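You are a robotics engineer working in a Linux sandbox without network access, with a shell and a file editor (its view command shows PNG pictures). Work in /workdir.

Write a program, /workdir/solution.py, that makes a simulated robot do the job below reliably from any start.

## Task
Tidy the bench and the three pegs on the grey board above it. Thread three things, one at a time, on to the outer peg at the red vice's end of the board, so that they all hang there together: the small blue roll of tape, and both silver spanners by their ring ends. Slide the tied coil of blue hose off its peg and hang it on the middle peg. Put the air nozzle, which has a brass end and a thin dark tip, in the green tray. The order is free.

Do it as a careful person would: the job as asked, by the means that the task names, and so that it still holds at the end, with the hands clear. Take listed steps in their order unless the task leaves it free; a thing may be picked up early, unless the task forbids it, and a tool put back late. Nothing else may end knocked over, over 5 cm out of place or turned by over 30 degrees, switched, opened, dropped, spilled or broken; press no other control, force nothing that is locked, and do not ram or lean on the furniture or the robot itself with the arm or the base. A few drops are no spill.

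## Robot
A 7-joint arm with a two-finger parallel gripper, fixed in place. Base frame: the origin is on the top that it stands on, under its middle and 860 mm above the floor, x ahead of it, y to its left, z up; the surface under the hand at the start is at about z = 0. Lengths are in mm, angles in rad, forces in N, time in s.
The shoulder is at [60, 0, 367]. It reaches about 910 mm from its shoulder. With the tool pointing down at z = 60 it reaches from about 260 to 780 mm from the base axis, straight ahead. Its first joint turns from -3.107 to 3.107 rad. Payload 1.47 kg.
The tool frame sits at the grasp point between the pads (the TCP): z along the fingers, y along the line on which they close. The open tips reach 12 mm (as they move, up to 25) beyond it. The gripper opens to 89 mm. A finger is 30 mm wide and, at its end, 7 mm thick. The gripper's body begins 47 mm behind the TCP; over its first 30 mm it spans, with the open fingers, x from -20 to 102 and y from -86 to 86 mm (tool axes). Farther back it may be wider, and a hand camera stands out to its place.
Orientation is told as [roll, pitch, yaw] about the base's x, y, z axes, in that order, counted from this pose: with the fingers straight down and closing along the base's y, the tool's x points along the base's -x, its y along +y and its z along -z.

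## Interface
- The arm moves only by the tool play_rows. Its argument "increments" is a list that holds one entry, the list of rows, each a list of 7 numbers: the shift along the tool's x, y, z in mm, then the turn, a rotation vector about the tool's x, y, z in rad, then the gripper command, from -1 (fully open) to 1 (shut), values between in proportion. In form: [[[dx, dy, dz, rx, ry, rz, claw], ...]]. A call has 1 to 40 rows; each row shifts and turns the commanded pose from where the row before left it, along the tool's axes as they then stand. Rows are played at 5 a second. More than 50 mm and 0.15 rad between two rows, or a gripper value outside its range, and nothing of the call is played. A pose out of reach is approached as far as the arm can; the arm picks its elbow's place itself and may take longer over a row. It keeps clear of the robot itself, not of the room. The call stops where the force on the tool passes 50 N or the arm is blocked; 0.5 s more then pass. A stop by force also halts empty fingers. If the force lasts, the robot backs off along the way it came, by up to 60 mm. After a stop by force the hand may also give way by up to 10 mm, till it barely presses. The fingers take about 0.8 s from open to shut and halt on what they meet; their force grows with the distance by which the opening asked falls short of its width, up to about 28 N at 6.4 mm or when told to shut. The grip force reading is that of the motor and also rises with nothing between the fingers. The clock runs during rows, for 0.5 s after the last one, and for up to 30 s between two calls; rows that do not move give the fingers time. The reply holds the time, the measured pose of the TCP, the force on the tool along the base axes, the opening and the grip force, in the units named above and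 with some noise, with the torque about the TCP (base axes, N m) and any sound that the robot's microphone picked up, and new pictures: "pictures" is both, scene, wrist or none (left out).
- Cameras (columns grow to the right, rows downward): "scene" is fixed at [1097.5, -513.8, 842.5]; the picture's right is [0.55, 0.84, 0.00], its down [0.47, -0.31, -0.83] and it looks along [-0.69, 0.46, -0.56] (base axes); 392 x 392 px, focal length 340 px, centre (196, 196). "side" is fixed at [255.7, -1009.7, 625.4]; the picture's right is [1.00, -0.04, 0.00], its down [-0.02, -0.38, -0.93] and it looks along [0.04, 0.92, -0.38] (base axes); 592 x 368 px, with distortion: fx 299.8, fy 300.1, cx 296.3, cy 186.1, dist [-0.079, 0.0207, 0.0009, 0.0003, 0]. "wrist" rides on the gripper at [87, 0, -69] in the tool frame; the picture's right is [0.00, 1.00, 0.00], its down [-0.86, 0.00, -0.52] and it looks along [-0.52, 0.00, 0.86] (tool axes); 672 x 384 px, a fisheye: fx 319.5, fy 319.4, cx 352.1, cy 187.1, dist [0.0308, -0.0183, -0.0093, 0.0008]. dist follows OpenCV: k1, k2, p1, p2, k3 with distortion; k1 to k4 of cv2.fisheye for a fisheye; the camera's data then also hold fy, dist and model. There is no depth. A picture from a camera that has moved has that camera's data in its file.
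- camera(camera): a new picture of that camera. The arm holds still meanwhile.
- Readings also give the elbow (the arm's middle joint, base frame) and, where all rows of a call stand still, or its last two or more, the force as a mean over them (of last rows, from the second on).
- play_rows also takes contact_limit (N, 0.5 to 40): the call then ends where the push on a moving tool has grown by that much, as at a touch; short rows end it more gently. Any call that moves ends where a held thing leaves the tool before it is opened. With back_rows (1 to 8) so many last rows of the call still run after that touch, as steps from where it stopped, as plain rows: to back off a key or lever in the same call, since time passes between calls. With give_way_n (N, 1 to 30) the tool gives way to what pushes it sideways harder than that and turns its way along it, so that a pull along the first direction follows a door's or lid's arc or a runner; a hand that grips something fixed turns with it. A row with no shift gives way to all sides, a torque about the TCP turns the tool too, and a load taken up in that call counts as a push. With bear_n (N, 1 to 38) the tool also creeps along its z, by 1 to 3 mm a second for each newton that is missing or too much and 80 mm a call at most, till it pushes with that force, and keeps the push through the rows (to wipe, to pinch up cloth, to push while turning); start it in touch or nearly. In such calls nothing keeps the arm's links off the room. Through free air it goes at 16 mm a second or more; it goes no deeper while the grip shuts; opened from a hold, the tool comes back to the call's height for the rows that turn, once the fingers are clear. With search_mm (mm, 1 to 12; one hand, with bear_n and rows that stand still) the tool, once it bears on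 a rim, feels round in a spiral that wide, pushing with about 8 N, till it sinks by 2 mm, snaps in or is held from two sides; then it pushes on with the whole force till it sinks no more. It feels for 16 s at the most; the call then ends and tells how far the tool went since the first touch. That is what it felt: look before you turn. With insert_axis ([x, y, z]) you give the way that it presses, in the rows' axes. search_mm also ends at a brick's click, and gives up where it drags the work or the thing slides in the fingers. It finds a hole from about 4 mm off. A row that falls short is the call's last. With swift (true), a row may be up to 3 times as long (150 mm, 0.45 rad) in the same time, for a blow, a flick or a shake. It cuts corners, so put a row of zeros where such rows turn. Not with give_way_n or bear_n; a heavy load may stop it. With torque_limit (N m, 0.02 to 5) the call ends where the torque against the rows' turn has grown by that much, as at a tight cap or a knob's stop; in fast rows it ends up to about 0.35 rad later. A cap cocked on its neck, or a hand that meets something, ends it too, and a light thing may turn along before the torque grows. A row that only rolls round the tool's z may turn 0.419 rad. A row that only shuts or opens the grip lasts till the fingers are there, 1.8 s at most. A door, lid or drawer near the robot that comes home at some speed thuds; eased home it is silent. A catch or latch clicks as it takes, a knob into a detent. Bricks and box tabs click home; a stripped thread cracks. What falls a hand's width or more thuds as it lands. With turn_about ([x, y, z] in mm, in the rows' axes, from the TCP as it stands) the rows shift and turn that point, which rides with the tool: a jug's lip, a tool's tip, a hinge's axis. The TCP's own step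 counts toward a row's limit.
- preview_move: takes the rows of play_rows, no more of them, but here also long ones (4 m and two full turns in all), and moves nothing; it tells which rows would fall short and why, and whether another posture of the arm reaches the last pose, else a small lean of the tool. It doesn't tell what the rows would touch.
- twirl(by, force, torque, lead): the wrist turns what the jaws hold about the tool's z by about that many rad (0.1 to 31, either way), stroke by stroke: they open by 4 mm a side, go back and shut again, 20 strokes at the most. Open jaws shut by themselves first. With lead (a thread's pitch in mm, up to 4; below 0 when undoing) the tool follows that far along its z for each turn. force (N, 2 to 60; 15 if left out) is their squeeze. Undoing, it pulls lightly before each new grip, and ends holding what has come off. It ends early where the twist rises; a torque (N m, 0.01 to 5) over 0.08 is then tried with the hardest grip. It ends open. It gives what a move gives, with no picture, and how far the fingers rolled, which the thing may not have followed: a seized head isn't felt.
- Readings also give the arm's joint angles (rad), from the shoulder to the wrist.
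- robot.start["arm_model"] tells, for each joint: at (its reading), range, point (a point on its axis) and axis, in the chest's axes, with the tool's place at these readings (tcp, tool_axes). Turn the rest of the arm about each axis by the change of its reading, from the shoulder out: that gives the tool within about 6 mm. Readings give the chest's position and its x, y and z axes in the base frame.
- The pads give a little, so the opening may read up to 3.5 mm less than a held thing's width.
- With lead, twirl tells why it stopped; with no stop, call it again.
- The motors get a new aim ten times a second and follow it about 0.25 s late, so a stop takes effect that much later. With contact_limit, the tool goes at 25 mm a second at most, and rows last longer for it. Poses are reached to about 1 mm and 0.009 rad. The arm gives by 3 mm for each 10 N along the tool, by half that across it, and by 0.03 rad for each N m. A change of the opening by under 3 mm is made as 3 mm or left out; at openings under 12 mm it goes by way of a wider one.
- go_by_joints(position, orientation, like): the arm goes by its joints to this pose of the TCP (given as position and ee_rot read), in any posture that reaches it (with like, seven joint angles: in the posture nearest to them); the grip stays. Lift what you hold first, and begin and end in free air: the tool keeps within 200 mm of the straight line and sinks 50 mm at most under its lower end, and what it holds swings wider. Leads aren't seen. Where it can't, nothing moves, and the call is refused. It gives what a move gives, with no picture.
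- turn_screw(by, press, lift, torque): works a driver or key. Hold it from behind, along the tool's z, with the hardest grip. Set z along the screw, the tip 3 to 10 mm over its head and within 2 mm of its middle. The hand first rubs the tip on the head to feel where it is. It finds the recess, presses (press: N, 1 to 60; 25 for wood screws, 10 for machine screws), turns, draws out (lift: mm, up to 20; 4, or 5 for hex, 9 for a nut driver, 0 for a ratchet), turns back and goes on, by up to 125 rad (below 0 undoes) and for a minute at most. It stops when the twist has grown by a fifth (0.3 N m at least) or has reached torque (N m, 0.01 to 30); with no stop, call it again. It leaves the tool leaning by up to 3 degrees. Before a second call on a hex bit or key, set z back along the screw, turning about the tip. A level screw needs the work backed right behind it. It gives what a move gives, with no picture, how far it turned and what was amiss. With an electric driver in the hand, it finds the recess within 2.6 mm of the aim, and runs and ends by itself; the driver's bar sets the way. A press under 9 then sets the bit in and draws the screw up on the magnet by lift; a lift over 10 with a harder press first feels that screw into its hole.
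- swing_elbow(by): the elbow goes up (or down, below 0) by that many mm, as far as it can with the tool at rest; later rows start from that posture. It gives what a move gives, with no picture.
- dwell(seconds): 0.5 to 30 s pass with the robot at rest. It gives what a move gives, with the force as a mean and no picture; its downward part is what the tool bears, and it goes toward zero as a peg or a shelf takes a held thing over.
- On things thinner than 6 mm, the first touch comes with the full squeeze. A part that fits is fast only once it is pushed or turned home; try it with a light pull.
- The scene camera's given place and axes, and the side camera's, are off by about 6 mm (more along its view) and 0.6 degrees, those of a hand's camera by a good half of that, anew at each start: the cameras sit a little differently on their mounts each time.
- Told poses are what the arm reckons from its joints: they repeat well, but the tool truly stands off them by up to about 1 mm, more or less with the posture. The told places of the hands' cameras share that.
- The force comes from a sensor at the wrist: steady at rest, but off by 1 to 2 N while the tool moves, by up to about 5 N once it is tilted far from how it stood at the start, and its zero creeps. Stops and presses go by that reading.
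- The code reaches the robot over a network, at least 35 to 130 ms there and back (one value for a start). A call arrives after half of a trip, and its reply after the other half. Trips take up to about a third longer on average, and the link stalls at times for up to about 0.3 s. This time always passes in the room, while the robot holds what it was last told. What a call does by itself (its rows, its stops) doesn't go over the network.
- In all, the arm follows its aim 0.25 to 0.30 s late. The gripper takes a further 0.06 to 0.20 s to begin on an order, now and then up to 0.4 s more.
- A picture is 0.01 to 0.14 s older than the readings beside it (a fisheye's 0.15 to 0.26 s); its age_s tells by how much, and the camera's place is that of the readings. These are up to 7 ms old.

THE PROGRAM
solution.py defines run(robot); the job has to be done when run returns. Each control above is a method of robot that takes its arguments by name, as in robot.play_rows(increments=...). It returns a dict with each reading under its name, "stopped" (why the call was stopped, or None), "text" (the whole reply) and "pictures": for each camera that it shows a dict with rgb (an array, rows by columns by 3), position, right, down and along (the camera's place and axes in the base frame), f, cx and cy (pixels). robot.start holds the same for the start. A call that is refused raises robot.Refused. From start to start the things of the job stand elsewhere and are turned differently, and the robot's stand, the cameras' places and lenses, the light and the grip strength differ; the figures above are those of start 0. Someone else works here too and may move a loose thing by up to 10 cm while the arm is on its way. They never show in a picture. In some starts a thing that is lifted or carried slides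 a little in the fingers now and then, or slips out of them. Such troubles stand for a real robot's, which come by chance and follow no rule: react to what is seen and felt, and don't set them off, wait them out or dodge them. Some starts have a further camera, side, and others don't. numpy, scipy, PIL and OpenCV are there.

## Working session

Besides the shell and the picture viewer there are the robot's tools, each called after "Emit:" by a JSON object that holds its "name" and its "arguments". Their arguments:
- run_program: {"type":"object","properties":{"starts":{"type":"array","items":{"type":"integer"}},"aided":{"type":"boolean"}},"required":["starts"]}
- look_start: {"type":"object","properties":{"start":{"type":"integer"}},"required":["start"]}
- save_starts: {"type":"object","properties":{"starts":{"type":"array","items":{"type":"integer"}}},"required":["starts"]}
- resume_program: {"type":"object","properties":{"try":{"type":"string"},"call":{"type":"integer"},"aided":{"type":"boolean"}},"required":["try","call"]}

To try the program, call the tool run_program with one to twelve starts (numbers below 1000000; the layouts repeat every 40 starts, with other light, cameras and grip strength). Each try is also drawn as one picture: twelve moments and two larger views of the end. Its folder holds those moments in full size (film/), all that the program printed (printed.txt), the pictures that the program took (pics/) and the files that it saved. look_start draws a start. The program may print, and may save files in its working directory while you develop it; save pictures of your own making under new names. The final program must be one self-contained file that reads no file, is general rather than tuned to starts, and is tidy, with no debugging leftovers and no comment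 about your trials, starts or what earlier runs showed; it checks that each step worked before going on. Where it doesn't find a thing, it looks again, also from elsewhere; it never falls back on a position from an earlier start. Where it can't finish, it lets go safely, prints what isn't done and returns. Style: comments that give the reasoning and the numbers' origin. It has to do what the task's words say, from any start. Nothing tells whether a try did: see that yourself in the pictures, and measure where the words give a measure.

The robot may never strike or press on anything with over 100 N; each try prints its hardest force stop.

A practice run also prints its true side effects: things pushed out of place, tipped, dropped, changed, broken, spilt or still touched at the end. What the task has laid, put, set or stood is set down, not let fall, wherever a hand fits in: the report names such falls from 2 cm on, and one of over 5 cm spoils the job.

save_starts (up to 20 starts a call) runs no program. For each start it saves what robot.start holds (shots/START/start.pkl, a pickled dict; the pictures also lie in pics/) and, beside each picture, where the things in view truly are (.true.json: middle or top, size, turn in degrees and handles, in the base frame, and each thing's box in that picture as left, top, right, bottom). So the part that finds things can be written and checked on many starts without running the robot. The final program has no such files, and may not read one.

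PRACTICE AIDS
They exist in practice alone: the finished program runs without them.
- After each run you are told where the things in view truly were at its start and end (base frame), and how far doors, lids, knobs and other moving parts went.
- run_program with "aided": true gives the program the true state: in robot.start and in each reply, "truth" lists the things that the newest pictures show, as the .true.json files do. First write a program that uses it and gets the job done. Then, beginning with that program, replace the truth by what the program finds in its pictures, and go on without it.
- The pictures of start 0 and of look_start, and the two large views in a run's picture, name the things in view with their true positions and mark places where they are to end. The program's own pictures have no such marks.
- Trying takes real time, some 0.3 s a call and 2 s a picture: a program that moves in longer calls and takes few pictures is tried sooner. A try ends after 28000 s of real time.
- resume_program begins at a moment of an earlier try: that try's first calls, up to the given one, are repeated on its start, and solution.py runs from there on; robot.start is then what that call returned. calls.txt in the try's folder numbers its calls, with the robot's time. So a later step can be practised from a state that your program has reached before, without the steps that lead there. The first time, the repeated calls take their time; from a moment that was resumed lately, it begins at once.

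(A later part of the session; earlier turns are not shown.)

Emit:
{"name": "run_program", "arguments": {"starts": [1090,1052,1053,1054,1055,1056,1057,1058,1059,1060,1062,1063]}}

```text
start 1090: the program ran to its end; ended at 817 s after 411 calls; force stops 0; side effects: none; picture: runs/065_start1090/film.png
truly, at the start (base frame, mm): insulating tape middle [408.0, -64.0, 10.0], turned -144.0 degrees; right peg top [520.0, 580.0, 463.0], turned 0.0 degrees; spanner middle [274.0, 65.0, 4.0], turned 145.0 degrees; spanner middle [568.0, 79.0, 4.0], turned -33.0 degrees; tied hose coil middle [200.0, 582.0, 405.0], turned 0.0 degrees; middle peg top [360.0, 580.0, 463.0], turned 0.0 degrees; brass air nozzle middle [451.0, 435.0, 7.0], turned 96.0 degrees; green pass tray middle [674.0, -81.0, 15.0], turned 35.0 degrees
truly, at the end (base frame, mm): insulating tape middle [520.0, 571.0, 446.0], turned -1.0 degrees; right peg top [520.0, 580.0, 463.0], turned 0.0 degrees; spanner middle [521.0, 587.0, 380.0], turned -61.0 degrees; spanner middle [521.0, 603.0, 380.0], turned -62.0 degrees; tied hose coil middle [360.0, 599.0, 405.0], turned 0.0 degrees; middle peg top [360.0, 580.0, 463.0], turned 0.0 degrees; brass air nozzle middle [673.0, -81.0, 11.0], turned 78.0 degrees; green pass tray middle [674.0, -81.0, 15.0], turned 35.0 degrees; gauge plunger middle [390.0, 350.0, 125.0], slid to -0.0 (shut 0.0, open 40.0); throttle knob middle [160.0, 385.0, 41.0], turned to 90.0 degrees (shut -90.0, open 90.0); test cylinder rod middle [144.0, 460.0, 40.0], slid to 0.0 (shut 0.0, open 60.0)
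truly, parts that move: gauge plunger slides from 0 (shut) to 40 (open) mm: -0 at the start, -0 to -0 on the way, -0 at the end; hand valve lever turns from -20 (shut) to 20 (open) degrees: -20 at the start, -20 to -20 on the way, -20 at the end; vice jaw slides from 0 (shut) to 80 (open) mm: -0 at the start, -0 to -0 on the way, -0 at the end; vice screw bar turns from 0 (shut) to 200 (open) degrees: -0 at the start, -0 to -0 on the way, -0 at the end; red air valve lever turns from 90 (shut) to 0 (open) degrees: 0 at the start, 0 to 0 on the way, 0 at the end; test cylinder rod slides from 0 (shut) to 60 (open) mm: 0 at the start, 0 to 0 on the way, 0 at the end; throttle knob turns from -90 (shut) to 90 (open) degrees: 90 at the start, 90 to 90 on the way, 90 at the end; blue release sleeve slides from 0 (shut) to 5 (open) mm: -0 at the start, -0 to -0 on the way, -0 at the end

start 1052: the program ran to its end; ended at 775 s after 422 calls; force stops 0; side effects: none; picture: runs/065_start1052/film.png
truly, at the start (base frame, mm): insulating tape middle [253.0, -204.0, 10.0], turned 96.0 degrees; right peg top [778.0, 43.0, 463.0], turned -45.0 degrees; spanner middle [250.0, -8.0, 4.0], turned -107.0 degrees; spanner middle [502.0, -249.0, 4.0], turned 75.0 degrees; tied hose coil middle [553.0, 271.0, 405.0], turned -45.0 degrees; middle peg top [665.0, 156.0, 463.0], turned -45.0 degrees; brass air nozzle middle [605.0, -138.0, 7.0], turned -12.0 degrees; green pass tray middle [502.0, -450.0, 15.0], turned -72.0 degrees
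truly, at the end (base frame, mm): insulating tape middle [769.0, 33.0, 447.0], turned 132.0 degrees; right peg top [778.0, 43.0, 463.0], turned -45.0 degrees; spanner middle [783.0, 47.0, 380.0], turned -106.0 degrees; spanner middle [794.0, 57.0, 380.0], turned -99.0 degrees; tied hose coil middle [673.0, 165.0, 405.0], turned -45.0 degrees; middle peg top [665.0, 156.0, 463.0], turned -45.0 degrees; brass air nozzle middle [508.0, -451.0, 11.0], turned -31.0 degrees; green pass tray middle [502.0, -451.0, 15.0], turned -72.0 degrees; gauge plunger middle [523.0, -28.0, 125.0], slid to -0.0 (shut 0.0, open 40.0); throttle knob middle [385.0, 159.0, 41.0], turned to 90.0 degrees (shut -90.0, open 90.0); test cylinder rod middle [427.0, 223.0, 40.0], slid to 0.0 (shut 0.0, open 60.0)
truly, parts that move: gauge plunger slides from 0 (shut) to 40 (open) mm: -0 at the start, -0 to -0 on the way, -0 at the end; hand valve lever turns from -20 (shut) to 20 (open) degrees: -20 at the start, -20 to -20 on the way, -20 at the end; red air valve lever turns from 90 (shut) to 0 (open) degrees: 0 at the start, 0 to 0 on the way, 0 at the end; throttle knob turns from -90 (shut) to 90 (open) degrees: 90 at the start, 90 to 90 on the way, 90 at the end; test cylinder rod slides from 0 (shut) to 60 (open) mm: 0 at the start, 0 to 0 on the way, 0 at the end; vice jaw slides from 0 (shut) to 80 (open) mm: -0 at the start, -0 to -0 on the way, -0 at the end; vice screw bar turns from 0 (shut) to 200 (open) degrees: -0 at the start, -0 to -0 on the way, -0 at the end

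start 1053: the program ran to its end; ended at 687 s after 382 calls; force stops 0; side effects: none; picture: runs/065_start1053/film.png
truly, at the start (base frame, mm): insulating tape middle [214.0, -194.0, 10.0], turned 106.0 degrees; right peg top [742.0, 78.0, 463.0], turned -45.0 degrees; spanner middle [207.0, 1.0, 4.0], turned -137.0 degrees; spanner middle [449.0, -189.0, 4.0], turned 109.0 degrees; tied hose coil middle [518.0, 306.0, 405.0], turned -45.0 degrees; middle peg top [629.0, 191.0, 463.0], turned -45.0 degrees; brass air nozzle middle [700.0, -246.0, 7.0], turned 9.0 degrees; green pass tray middle [300.0, -281.0, 15.0], turned -157.0 degrees
truly, at the end (base frame, mm): insulating tape middle [737.0, 73.0, 446.0], turned 127.0 degrees; right peg top [742.0, 78.0, 463.0], turned -45.0 degrees; spanner middle [747.0, 82.0, 380.0], turned -102.0 degrees; spanner middle [761.0, 95.0, 380.0], turned 11.0 degrees; tied hose coil middle [639.0, 200.0, 405.0], turned -45.0 degrees; middle peg top [629.0, 191.0, 463.0], turned -45.0 degrees; brass air nozzle middle [303.0, -280.0, 11.0], turned -22.0 degrees; green pass tray middle [300.0, -281.0, 15.0], turned -157.0 degrees; gauge plunger middle [488.0, 7.0, 125.0], slid to -0.0 (shut 0.0, open 40.0); throttle knob middle [350.0, 195.0, 41.0], turned to 90.0 degrees (shut -90.0, open 90.0); test cylinder rod middle [392.0, 259.0, 40.0], slid to 0.0 (shut 0.0, open 60.0)
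truly, parts that move: gauge plunger slides from 0 (shut) to 40 (open) mm: -0 at the start, -0 to -0 on the way, -0 at the end; hand valve lever turns from -20 (shut) to 20 (open) degrees: -20 at the start, -20 to -20 on the way, -20 at the end; vice jaw slides from 0 (shut) to 80 (open) mm: -0 at the start, -0 to -0 on the way, -0 at the end; red air valve lever turns from 90 (shut) to 0 (open) degrees: 0 at the start, 0 to 0 on the way, 0 at the end; test cylinder rod slides from 0 (shut) to 60 (open) mm: 0 at the start, 0 to 0 on the way, 0 at the end; throttle knob turns from -90 (shut) to 90 (open) degrees: 90 at the start, 90 to 90 on the way, 90 at the end; blue release sleeve slides from 0 (shut) to 5 (open) mm: -0 at the start, -0 to -0 on the way, -0 at the end; vice screw bar turns from 0 (shut) to 200 (open) degrees: -0 at the start, -0 to -0 on the way, -0 at the end

start 1054: the program ran to its end; ended at 632 s after 354 calls; force stops 0; side effects: none; picture: runs/065_start1054/film.png
truly, at the start (base frame, mm): insulating tape middle [309.0, -45.0, 10.0], turned 30.0 degrees; right peg top [470.0, 580.0, 463.0], turned 0.0 degrees; spanner middle [279.0, 95.0, 4.0], turned 52.0 degrees; spanner middle [421.0, 167.0, 4.0], turned -126.0 degrees; tied hose coil middle [150.0, 582.0, 405.0], turned 0.0 degrees; middle peg top [310.0, 580.0, 463.0], turned 0.0 degrees; brass air nozzle middle [511.0, 300.0, 7.0], turned -175.0 degrees; green pass tray middle [600.0, 23.0, 15.0], turned 37.0 degrees
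truly, at the end (base frame, mm): insulating tape middle [470.0, 571.0, 446.0], turned 1.0 degrees; right peg top [470.0, 580.0, 463.0], turned 0.0 degrees; spanner middle [471.0, 588.0, 380.0], turned -56.0 degrees; spanner middle [470.0, 602.0, 380.0], turned -82.0 degrees; tied hose coil middle [311.0, 593.0, 405.0], turned 0.0 degrees; middle peg top [310.0, 580.0, 463.0], turned 0.0 degrees; brass air nozzle middle [604.0, 25.0, 11.0], turned 176.0 degrees; green pass tray middle [600.0, 23.0, 15.0], turned 37.0 degrees; gauge plunger middle [340.0, 350.0, 125.0], slid to -0.0 (shut 0.0, open 40.0); throttle knob middle [110.0, 385.0, 41.0], turned to 90.0 degrees (shut -90.0, open 90.0)
truly, parts that move: gauge plunger slides from 0 (shut) to 40 (open) mm: -0 at the start, -0 to -0 on the way, -0 at the end; hand valve lever turns from -20 (shut) to 20 (open) degrees: -20 at the start, -20 to -20 on the way, -20 at the end; vice jaw slides from 0 (shut) to 80 (open) mm: -0 at the start, -0 to -0 on the way, -0 at the end; red air valve lever turns from 90 (shut) to 0 (open) degrees: 0 at the start, 0 to 0 on the way, 0 at the end; test cylinder rod slides from 0 (shut) to 60 (open) mm: 0 at the start, 0 to 0 on the way, 0 at the end; throttle knob turns from -90 (shut) to 90 (open) degrees: 90 at the start, 90 to 90 on the way, 90 at the end; vice screw bar turns from 0 (shut) to 200 (open) degrees: -0 at the start, -0 to -0 on the way, -0 at the end

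start 1055: the program ran to its end; ended at 1228 s after 659 calls; force stops 0; side effects: none; picture: runs/065_start1055/film.png
truly, at the start (base frame, mm): insulating tape middle [289.0, 12.0, 10.0], turned 151.0 degrees; right peg top [520.0, 580.0, 463.0], turned 0.0 degrees; spanner middle [262.0, 118.0, 4.0], turned -15.0 degrees; spanner middle [424.0, 158.0, 4.0], turned -118.0 degrees; tied hose coil middle [200.0, 582.0, 405.0], turned 0.0 degrees; middle peg top [360.0, 580.0, 463.0], turned 0.0 degrees; brass air nozzle middle [538.0, 353.0, 7.0], turned 11.0 degrees; green pass tray middle [665.0, 14.0, 15.0], turned 116.0 degrees
truly, at the end (base frame, mm): insulating tape middle [520.0, 571.0, 447.0], turned -179.0 degrees; right peg top [520.0, 580.0, 463.0], turned 0.0 degrees; spanner middle [521.0, 601.0, 380.0], turned -53.0 degrees; spanner middle [520.0, 588.0, 380.0], turned -76.0 degrees; tied hose coil middle [361.0, 591.0, 405.0], turned 0.0 degrees; middle peg top [360.0, 580.0, 463.0], turned 0.0 degrees; brass air nozzle middle [666.0, 14.0, 11.0], turned -23.0 degrees; green pass tray middle [666.0, 14.0, 15.0], turned 116.0 degrees; gauge plunger middle [390.0, 350.0, 125.0], slid to -0.0 (shut 0.0, open 40.0); throttle knob middle [160.0, 385.0, 41.0], turned to 90.0 degrees (shut -90.0, open 90.0)
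truly, parts that move: gauge plunger slides from 0 (shut) to 40 (open) mm: -0 at the start, -0 to -0 on the way, -0 at the end; hand valve lever turns from -20 (shut) to 20 (open) degrees: -20 at the start, -20 to -20 on the way, -20 at the end; vice jaw slides from 0 (shut) to 80 (open) mm: -0 at the start, -0 to -0 on the way, -0 at the end; test cylinder rod slides from 0 (shut) to 60 (open) mm: 0 at the start, 0 to 0 on the way, 0 at the end; throttle knob turns from -90 (shut) to 90 (open) degrees: 90 at the start, 90 to 90 on the way, 90 at the end; red air valve lever turns from 90 (shut) to 0 (open) degrees: 0 at the start, 0 to 0 on the way, 0 at the end; vice screw bar turns from 0 (shut) to 200 (open) degrees: -0 at the start, -0 to -0 on the way, -0 at the end

start 1056: the program ran to its end; ended at 648 s after 350 calls; force stops 0; side effects: none; picture: runs/065_start1056/film.png
truly, at the start (base frame, mm): insulating tape middle [394.0, 77.0, 10.0], turned 147.0 degrees; right peg top [470.0, 580.0, 463.0], turned 0.0 degrees; spanner middle [189.0, 127.0, 4.0], turned -172.0 degrees; spanner middle [511.0, 168.0, 4.0], turned -167.0 degrees; tied hose coil middle [150.0, 582.0, 405.0], turned 0.0 degrees; middle peg top [310.0, 580.0, 463.0], turned 0.0 degrees; brass air nozzle middle [364.0, 510.0, 7.0], turned 156.0 degrees; green pass tray middle [518.0, 12.0, 15.0], turned 176.0 degrees; gauge plunger middle [340.0, 350.0, 125.0], slid to -0.0 (shut 0.0, open 40.0)
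truly, at the end (base frame, mm): insulating tape middle [470.0, 572.0, 446.0], turned -178.0 degrees; right peg top [470.0, 580.0, 463.0], turned 0.0 degrees; spanner middle [469.0, 589.0, 380.0], turned -113.0 degrees; spanner middle [471.0, 602.0, 380.0], turned -64.0 degrees; tied hose coil middle [311.0, 595.0, 405.0], turned 0.0 degrees; middle peg top [310.0, 580.0, 463.0], turned 0.0 degrees; brass air nozzle middle [522.0, 4.0, 11.0], turned 135.0 degrees; green pass tray middle [518.0, 12.0, 15.0], turned 176.0 degrees; gauge plunger middle [340.0, 350.0, 125.0], slid to -0.0 (shut 0.0, open 40.0); throttle knob middle [110.0, 385.0, 41.0], turned to 90.0 degrees (shut -90.0, open 90.0); test cylinder rod middle [94.0, 460.0, 40.0], slid to 0.0 (shut 0.0, open 60.0)
truly, parts that move: gauge plunger slides from 0 (shut) to 40 (open) mm: -0 at the start, -0 to -0 on the way, -0 at the end; hand valve lever turns from -20 (shut) to 20 (open) degrees: -20 at the start, -20 to -20 on the way, -20 at the end; vice jaw slides from 0 (shut) to 80 (open) mm: -0 at the start, -0 to -0 on the way, -0 at the end; red air valve lever turns from 90 (shut) to 0 (open) degrees: 0 at the start, 0 to 0 on the way, 0 at the end; test cylinder rod slides from 0 (shut) to 60 (open) mm: 0 at the start, 0 to 0 on the way, 0 at the end; throttle knob turns from -90 (shut) to 90 (open) degrees: 90 at the start, 90 to 90 on the way, 90 at the end; blue release sleeve slides from 0 (shut) to 5 (open) mm: -0 at the start, -0 to -0 on the way, -0 at the end; vice screw bar turns from 0 (shut) to 200 (open) degrees: -0 at the start, -0 to -0 on the way, -0 at the end

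start 1057: the program ran to its end; ended at 645 s after 363 calls; force stops 0; side effects: none; picture: runs/065_start1057/film.png
truly, at the start (base frame, mm): insulating tape middle [6.0, -445.0, 10.0], turned 126.0 degrees; right peg top [580.0, -570.0, 463.0], turned -90.0 degrees; spanner middle [50.0, -305.0, 4.0], turned 121.0 degrees; spanner middle [184.0, -494.0, 4.0], turned 92.0 degrees; tied hose coil middle [582.0, -250.0, 405.0], turned -90.0 degrees; middle peg top [580.0, -410.0, 463.0], turned -90.0 degrees; brass air nozzle middle [302.0, -793.0, 7.0], turned 69.0 degrees; green pass tray middle [8.0, -666.0, 15.0], turned 120.0 degrees
truly, at the end (base frame, mm): insulating tape middle [572.0, -570.0, 446.0], turned 91.0 degrees; right peg top [580.0, -570.0, 463.0], turned -90.0 degrees; spanner middle [588.0, -571.0, 380.0], turned -155.0 degrees; spanner middle [603.0, -571.0, 380.0], turned -142.0 degrees; tied hose coil middle [590.0, -409.0, 405.0], turned -90.0 degrees; middle peg top [580.0, -410.0, 463.0], turned -90.0 degrees; brass air nozzle middle [9.0, -663.0, 11.0], turned 77.0 degrees; green pass tray middle [8.0, -666.0, 15.0], turned 120.0 degrees; gauge plunger middle [350.0, -440.0, 125.0], slid to -0.0 (shut 0.0, open 40.0); throttle knob middle [385.0, -210.0, 41.0], turned to 90.0 degrees (shut -90.0, open 90.0); test cylinder rod middle [460.0, -194.0, 40.0], slid to 0.0 (shut 0.0, open 60.0)
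truly, parts that move: gauge plunger slides from 0 (shut) to 40 (open) mm: -0 at the start, -0 to -0 on the way, -0 at the end; hand valve lever turns from -20 (shut) to 20 (open) degrees: -20 at the start, -20 to -20 on the way, -20 at the end; vice jaw slides from 0 (shut) to 80 (open) mm: -0 at the start, -0 to -0 on the way, -0 at the end; test cylinder rod slides from 0 (shut) to 60 (open) mm: 0 at the start, 0 to 0 on the way, 0 at the end; red air valve lever turns from 90 (shut) to 0 (open) degrees: 0 at the start, 0 to 0 on the way, 0 at the end; throttle knob turns from -90 (shut) to 90 (open) degrees: 90 at the start, 90 to 90 on the way, 90 at the end; blue release sleeve slides from 0 (shut) to 5 (open) mm: -0 at the start, -0 to -0 on the way, -0 at the end; vice screw bar turns from 0 (shut) to 200 (open) degrees: -0 at the start, -0 to -0 on the way, -0 at the end

start 1058: the program ran to its end; ended at 616 s after 348 calls; force stops 0; side effects: none; picture: runs/065_start1058/film.png
truly, at the start (base frame, mm): insulating tape middle [407.0, -4.0, 10.0], turned 162.0 degrees; right peg top [470.0, 580.0, 463.0], turned 0.0 degrees; spanner middle [280.0, 121.0, 4.0], turned -49.0 degrees; spanner middle [449.0, 153.0, 4.0], turned 93.0 degrees; tied hose coil middle [150.0, 582.0, 405.0], turned 0.0 degrees; middle peg top [310.0, 580.0, 463.0], turned 0.0 degrees; brass air nozzle middle [579.0, 314.0, 7.0], turned -67.0 degrees; green pass tray middle [648.0, -28.0, 15.0], turned -48.0 degrees
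truly, at the end (base frame, mm): insulating tape middle [470.0, 573.0, 446.0], turned -176.0 degrees; right peg top [470.0, 580.0, 463.0], turned 0.0 degrees; spanner middle [471.0, 601.0, 380.0], turned -56.0 degrees; spanner middle [471.0, 588.0, 380.0], turned -50.0 degrees; tied hose coil middle [311.0, 590.0, 405.0], turned 0.0 degrees; middle peg top [310.0, 580.0, 463.0], turned 0.0 degrees; brass air nozzle middle [650.0, -26.0, 11.0], turned -91.0 degrees; green pass tray middle [649.0, -28.0, 15.0], turned -48.0 degrees; gauge plunger middle [340.0, 350.0, 125.0], slid to -0.0 (shut 0.0, open 40.0)
truly, parts that move: gauge plunger slides from 0 (shut) to 40 (open) mm: -0 at the start, -0 to -0 on the way, -0 at the end; hand valve lever turns from -20 (shut) to 20 (open) degrees: -20 at the start, -20 to -20 on the way, -20 at the end; vice jaw slides from 0 (shut) to 80 (open) mm: -0 at the start, -0 to -0 on the way, -0 at the end; red air valve lever turns from 90 (shut) to 0 (open) degrees: 0 at the start, 0 to 0 on the way, 0 at the end; test cylinder rod slides from 0 (shut) to 60 (open) mm: 0 at the start, 0 to 0 on the way, 0 at the end; throttle knob turns from -90 (shut) to 90 (open) degrees: 90 at the start, 90 to 90 on the way, 90 at the end; vice screw bar turns from 0 (shut) to 200 (open) degrees: -0 at the start, -0 to -0 on the way, -0 at the end

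start 1059: the program ran to its end; ended at 620 s after 350 calls; force stops 0; side effects: none; picture: runs/065_start1059/film.png
truly, at the start (base frame, mm): insulating tape middle [318.0, -50.0, 10.0], turned 15.0 degrees; right peg top [520.0, 580.0, 463.0], turned 0.0 degrees; spanner middle [238.0, 89.0, 4.0], turned 88.0 degrees; spanner middle [490.0, 215.0, 4.0], turned 168.0 degrees; tied hose coil middle [200.0, 582.0, 405.0], turned 0.0 degrees; middle peg top [360.0, 580.0, 463.0], turned 0.0 degrees; brass air nozzle middle [624.0, 81.0, 7.0], turned -143.0 degrees; green pass tray middle [704.0, -45.0, 15.0], turned 94.0 degrees
truly, at the end (base frame, mm): insulating tape middle [520.0, 572.0, 446.0], turned 2.0 degrees; right peg top [520.0, 580.0, 463.0], turned 0.0 degrees; spanner middle [521.0, 602.0, 380.0], turned -44.0 degrees; spanner middle [521.0, 588.0, 380.0], turned -52.0 degrees; tied hose coil middle [361.0, 593.0, 405.0], turned 0.0 degrees; middle peg top [360.0, 580.0, 463.0], turned 0.0 degrees; brass air nozzle middle [707.0, -46.0, 11.0], turned -129.0 degrees; green pass tray middle [704.0, -45.0, 15.0], turned 94.0 degrees; gauge plunger middle [390.0, 350.0, 125.0], slid to -0.0 (shut 0.0, open 40.0); throttle knob middle [160.0, 385.0, 41.0], turned to 90.0 degrees (shut -90.0, open 90.0)
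truly, parts that move: red air valve lever turns from 90 (shut) to 0 (open) degrees: 0 at the start, 0 to 0 on the way, 0 at the end; gauge plunger slides from 0 (shut) to 40 (open) mm: -0 at the start, -0 to -0 on the way, -0 at the end; hand valve lever turns from -20 (shut) to 20 (open) degrees: -20 at the start, -20 to -20 on the way, -20 at the end; vice jaw slides from 0 (shut) to 80 (open) mm: -0 at the start, -0 to -0 on the way, -0 at the end; test cylinder rod slides from 0 (shut) to 60 (open) mm: 0 at the start, 0 to 0 on the way, 0 at the end; throttle knob turns from -90 (shut) to 90 (open) degrees: 90 at the start, 90 to 90 on the way, 90 at the end; blue release sleeve slides from 0 (shut) to 5 (open) mm: -0 at the start, -0 to -0 on the way, -0 at the end; vice screw bar turns from 0 (shut) to 200 (open) degrees: -0 at the start, -0 to -0 on the way, -0 at the end

start 1060: the program ran to its end; ended at 715 s after 395 calls; force stops 0; side effects: none; picture: runs/065_start1060/film.png
truly, at the start (base frame, mm): insulating tape middle [300.0, -8.0, 10.0], turned -111.0 degrees; right peg top [470.0, 580.0, 463.0], turned 0.0 degrees; spanner middle [185.0, 76.0, 4.0], turned -85.0 degrees; spanner middle [395.0, 181.0, 4.0], turned -99.0 degrees; tied hose coil middle [150.0, 582.0, 405.0], turned 0.0 degrees; middle peg top [310.0, 580.0, 463.0], turned 0.0 degrees; brass air nozzle middle [525.0, 230.0, 7.0], turned 46.0 degrees; green pass tray middle [581.0, -9.0, 15.0], turned 3.0 degrees
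truly, at the end (base frame, mm): insulating tape middle [470.0, 572.0, 446.0], turned 0.0 degrees; right peg top [470.0, 580.0, 463.0], turned 0.0 degrees; spanner middle [471.0, 587.0, 380.0], turned -57.0 degrees; spanner middle [471.0, 598.0, 380.0], turned -54.0 degrees; tied hose coil middle [309.0, 587.0, 405.0], turned 0.0 degrees; middle peg top [310.0, 580.0, 463.0], turned 0.0 degrees; brass air nozzle middle [583.0, -11.0, 11.0], turned 46.0 degrees; green pass tray middle [581.0, -9.0, 15.0], turned 3.0 degrees; gauge plunger middle [340.0, 350.0, 125.0], slid to -0.0 (shut 0.0, open 40.0); throttle knob middle [110.0, 385.0, 41.0], turned to 90.0 degrees (shut -90.0, open 90.0)
truly, parts that move: gauge plunger slides from 0 (shut) to 40 (open) mm: -0 at the start, -0 to -0 on the way, -0 at the end; hand valve lever turns from -20 (shut) to 20 (open) degrees: -20 at the start, -20 to -20 on the way, -20 at the end; vice jaw slides from 0 (shut) to 80 (open) mm: -0 at the start, -0 to -0 on the way, -0 at the end; red air valve lever turns from 90 (shut) to 0 (open) degrees: 0 at the start, 0 to 0 on the way, 0 at the end; test cylinder rod slides from 0 (shut) to 60 (open) mm: 0 at the start, 0 to 0 on the way, 0 at the end; throttle knob turns from -90 (shut) to 90 (open) degrees: 90 at the start, 90 to 90 on the way, 90 at the end; vice screw bar turns from 0 (shut) to 200 (open) degrees: -0 at the start, -0 to -0 on the way, -0 at the end; blue release sleeve slides from 0 (shut) to 5 (open) mm: -0 at the start, -0 to -0 on the way, -0 at the end

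start 1062: the program ran to its end; ended at 795 s after 426 calls; force stops 0; side effects: none; picture: runs/065_start1062/film.png
truly, at the start (base frame, mm): insulating tape middle [323.0, 6.0, 10.0], turned 166.0 degrees; right peg top [470.0, 580.0, 463.0], turned 0.0 degrees; spanner middle [221.0, 107.0, 4.0], turned 175.0 degrees; spanner middle [386.0, 184.0, 4.0], turned 94.0 degrees; tied hose coil middle [150.0, 582.0, 405.0], turned 0.0 degrees; middle peg top [310.0, 580.0, 463.0], turned 0.0 degrees; brass air nozzle middle [564.0, 490.0, 7.0], turned 164.0 degrees; green pass tray middle [585.0, -24.0, 15.0], turned -145.0 degrees
truly, at the end (base frame, mm): insulating tape middle [470.0, 572.0, 446.0], turned -178.0 degrees; right peg top [470.0, 580.0, 463.0], turned 0.0 degrees; spanner middle [471.0, 587.0, 380.0], turned -61.0 degrees; spanner middle [471.0, 601.0, 380.0], turned -52.0 degrees; tied hose coil middle [311.0, 596.0, 405.0], turned -5.0 degrees; middle peg top [310.0, 580.0, 463.0], turned 0.0 degrees; brass air nozzle middle [586.0, -17.0, 11.0], turned 78.0 degrees; green pass tray middle [586.0, -24.0, 15.0], turned -145.0 degrees; gauge plunger middle [340.0, 350.0, 125.0], slid to -0.0 (shut 0.0, open 40.0); throttle knob middle [110.0, 385.0, 41.0], turned to 90.0 degrees (shut -90.0, open 90.0)
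truly, parts that move: gauge plunger slides from 0 (shut) to 40 (open) mm: -0 at the start, -0 to -0 on the way, -0 at the end; hand valve lever turns from -20 (shut) to 20 (open) degrees: -20 at the start, -20 to -20 on the way, -20 at the end; vice jaw slides from 0 (shut) to 80 (open) mm: -0 at the start, -0 to -0 on the way, -0 at the end; red air valve lever turns from 90 (shut) to 0 (open) degrees: 0 at the start, 0 to 0 on the way, 0 at the end; test cylinder rod slides from 0 (shut) to 60 (open) mm: 0 at the start, 0 to 0 on the way, 0 at the end; throttle knob turns from -90 (shut) to 90 (open) degrees: 90 at the start, 90 to 90 on the way, 90 at the end; blue release sleeve slides from 0 (shut) to 5 (open) mm: -0 at the start, -0 to -0 on the way, -0 at the end; vice screw bar turns from 0 (shut) to 200 (open) degrees: -0 at the start, -0 to -0 on the way, -0 at the end

start 1063: the program ran to its end; ended at 1061 s after 540 calls; force stops 0; side effects: none; picture: runs/065_start1063/film.png
truly, at the start (base frame, mm): insulating tape middle [396.0, -53.0, 10.0], turned -20.0 degrees; right peg top [570.0, 580.0, 463.0], turned 0.0 degrees; spanner middle [268.0, -9.0, 4.0], turned 78.0 degrees; spanner middle [556.0, 30.0, 4.0], turned 98.0 degrees; tied hose coil middle [250.0, 582.0, 405.0], turned 0.0 degrees; middle peg top [410.0, 580.0, 463.0], turned 0.0 degrees; brass air nozzle middle [607.0, 435.0, 7.0], turned 128.0 degrees; green pass tray middle [786.0, -82.0, 15.0], turned -38.0 degrees
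truly, at the end (base frame, mm): insulating tape middle [570.0, 573.0, 446.0], turned 0.0 degrees; right peg top [570.0, 580.0, 463.0], turned 0.0 degrees; spanner middle [571.0, 600.0, 380.0], turned -13.0 degrees; spanner middle [571.0, 589.0, 380.0], turned -62.0 degrees; tied hose coil middle [410.0, 592.0, 405.0], turned -1.0 degrees; middle peg top [410.0, 580.0, 463.0], turned 0.0 degrees; brass air nozzle middle [785.0, -78.0, 11.0], turned 2.0 degrees; green pass tray middle [788.0, -82.0, 15.0], turned -38.0 degrees; gauge plunger middle [440.0, 350.0, 125.0], slid to -0.0 (shut 0.0, open 40.0); throttle knob middle [210.0, 385.0, 41.0], turned to 90.0 degrees (shut -90.0, open 90.0)
truly, parts that move: gauge plunger slides from 0 (shut) to 40 (open) mm: -0 at the start, -0 to -0 on the way, -0 at the end; hand valve lever turns from -20 (shut) to 20 (open) degrees: -20 at the start, -20 to -20 on the way, -20 at the end; vice jaw slides from 0 (shut) to 80 (open) mm: -0 at the start, -0 to -0 on the way, -0 at the end; vice screw bar turns from 0 (shut) to 200 (open) degrees: -0 at the start, -0 to -0 on the way, -0 at the end; red air valve lever turns from 90 (shut) to 0 (open) degrees: 0 at the start, 0 to 0 on the way, 0 at the end; test cylinder rod slides from 0 (shut) to 60 (open) mm: 0 at the start, 0 to 0 on the way, 0 at the end; throttle knob turns from -90 (shut) to 90 (open) degrees: 90 at the start, 90 to 90 on the way, 90 at the end
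```

```bash
cd /workdir; cmp solution.py runs/065_start1063/solution.py && echo "file = last run"; grep -n -E "open\(|pickle|truth|print\(|import |DEV|sleep" solution.py; cat runs/065_*/printed.txt | wc -c; python3 - <<'E'
import json,glob,cv2,numpy as np
rows=[]
for s in (1055,1063):
    F=[f for f in sorted(glob.glob(f'/workdir/runs/065_start{s}/pics/*wrist.json'))][22:]
    ims=[]
    for f in F:
        im=cv2.resize(cv2.imread(f[:-5]+'.png'),(158,90),interpolation=cv2.INTER_AREA); ims.append(im)
    while len(ims)%10: ims.append(ims[0]*0)
    rows+= [np.hstack(ims[i:i+10]) for i in range(0,len(ims),10)]+[np.full((12,1580,3),255,np.uint8)]
cv2.imwrite('/workdir/dev/a.png',np.vstack(rows))
E
```

```text
file = last run
6:import heapq
7:import itertools
9:import cv2
10:import numpy as np
11:from scipy import ndimage, optimize
12:from scipy.spatial.transform import Rotation
2106:                print(f"Not done: {goal} ({reason})")
0
```

View /workdir/dev/a.png

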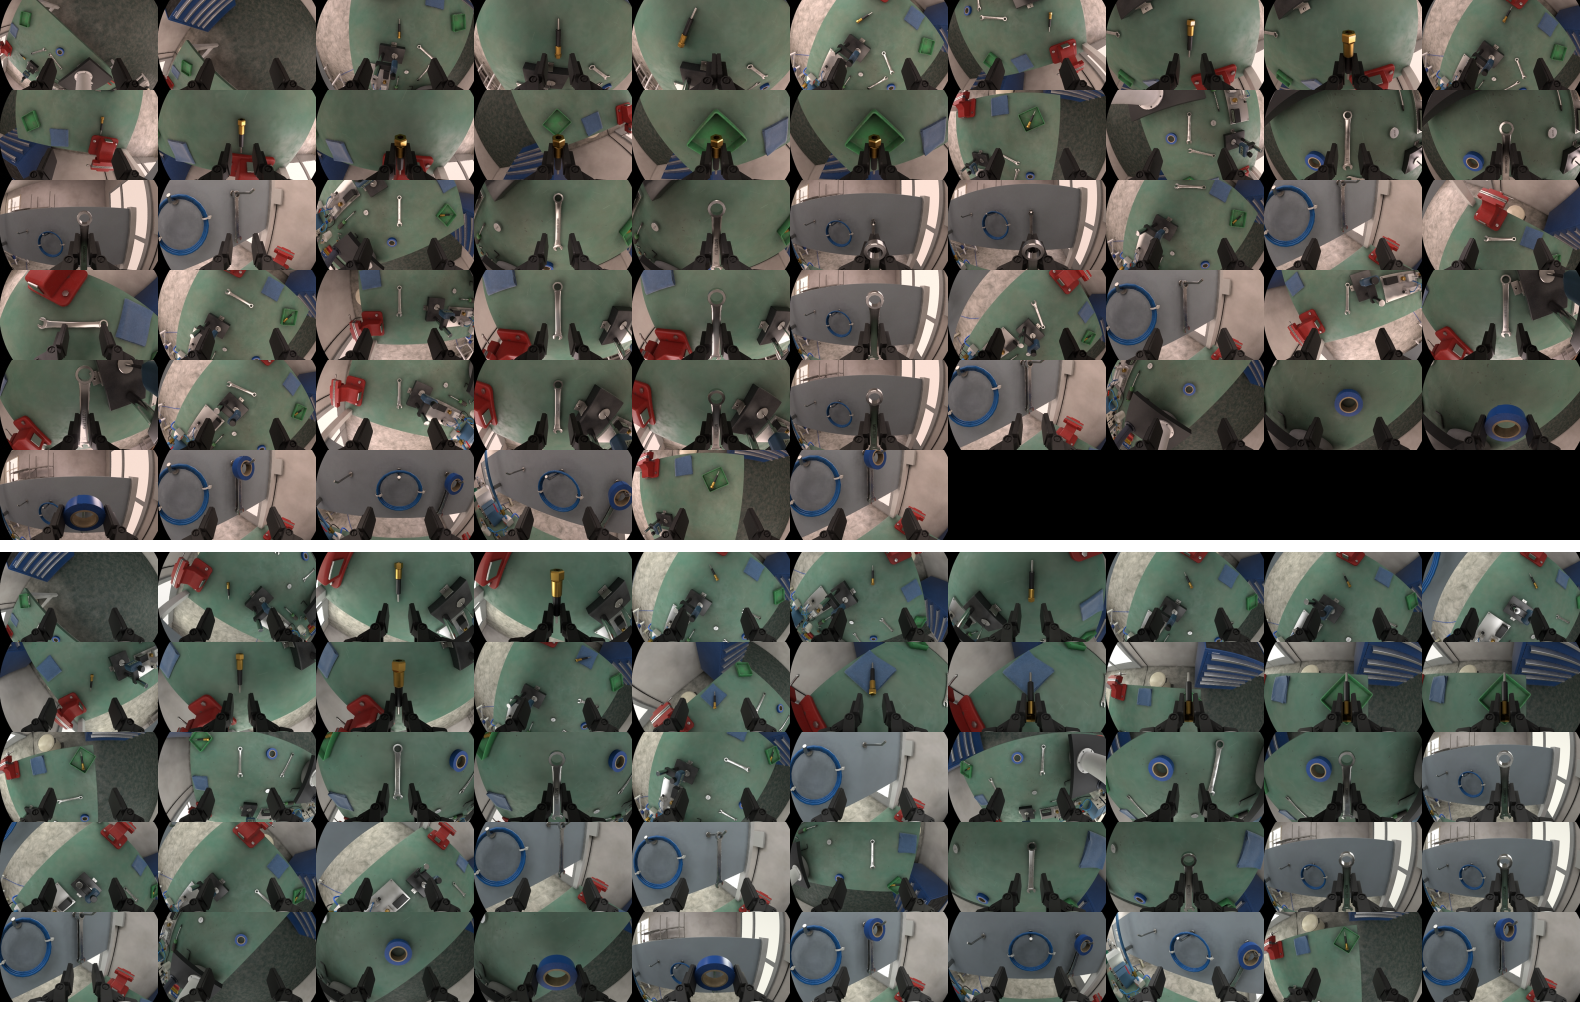

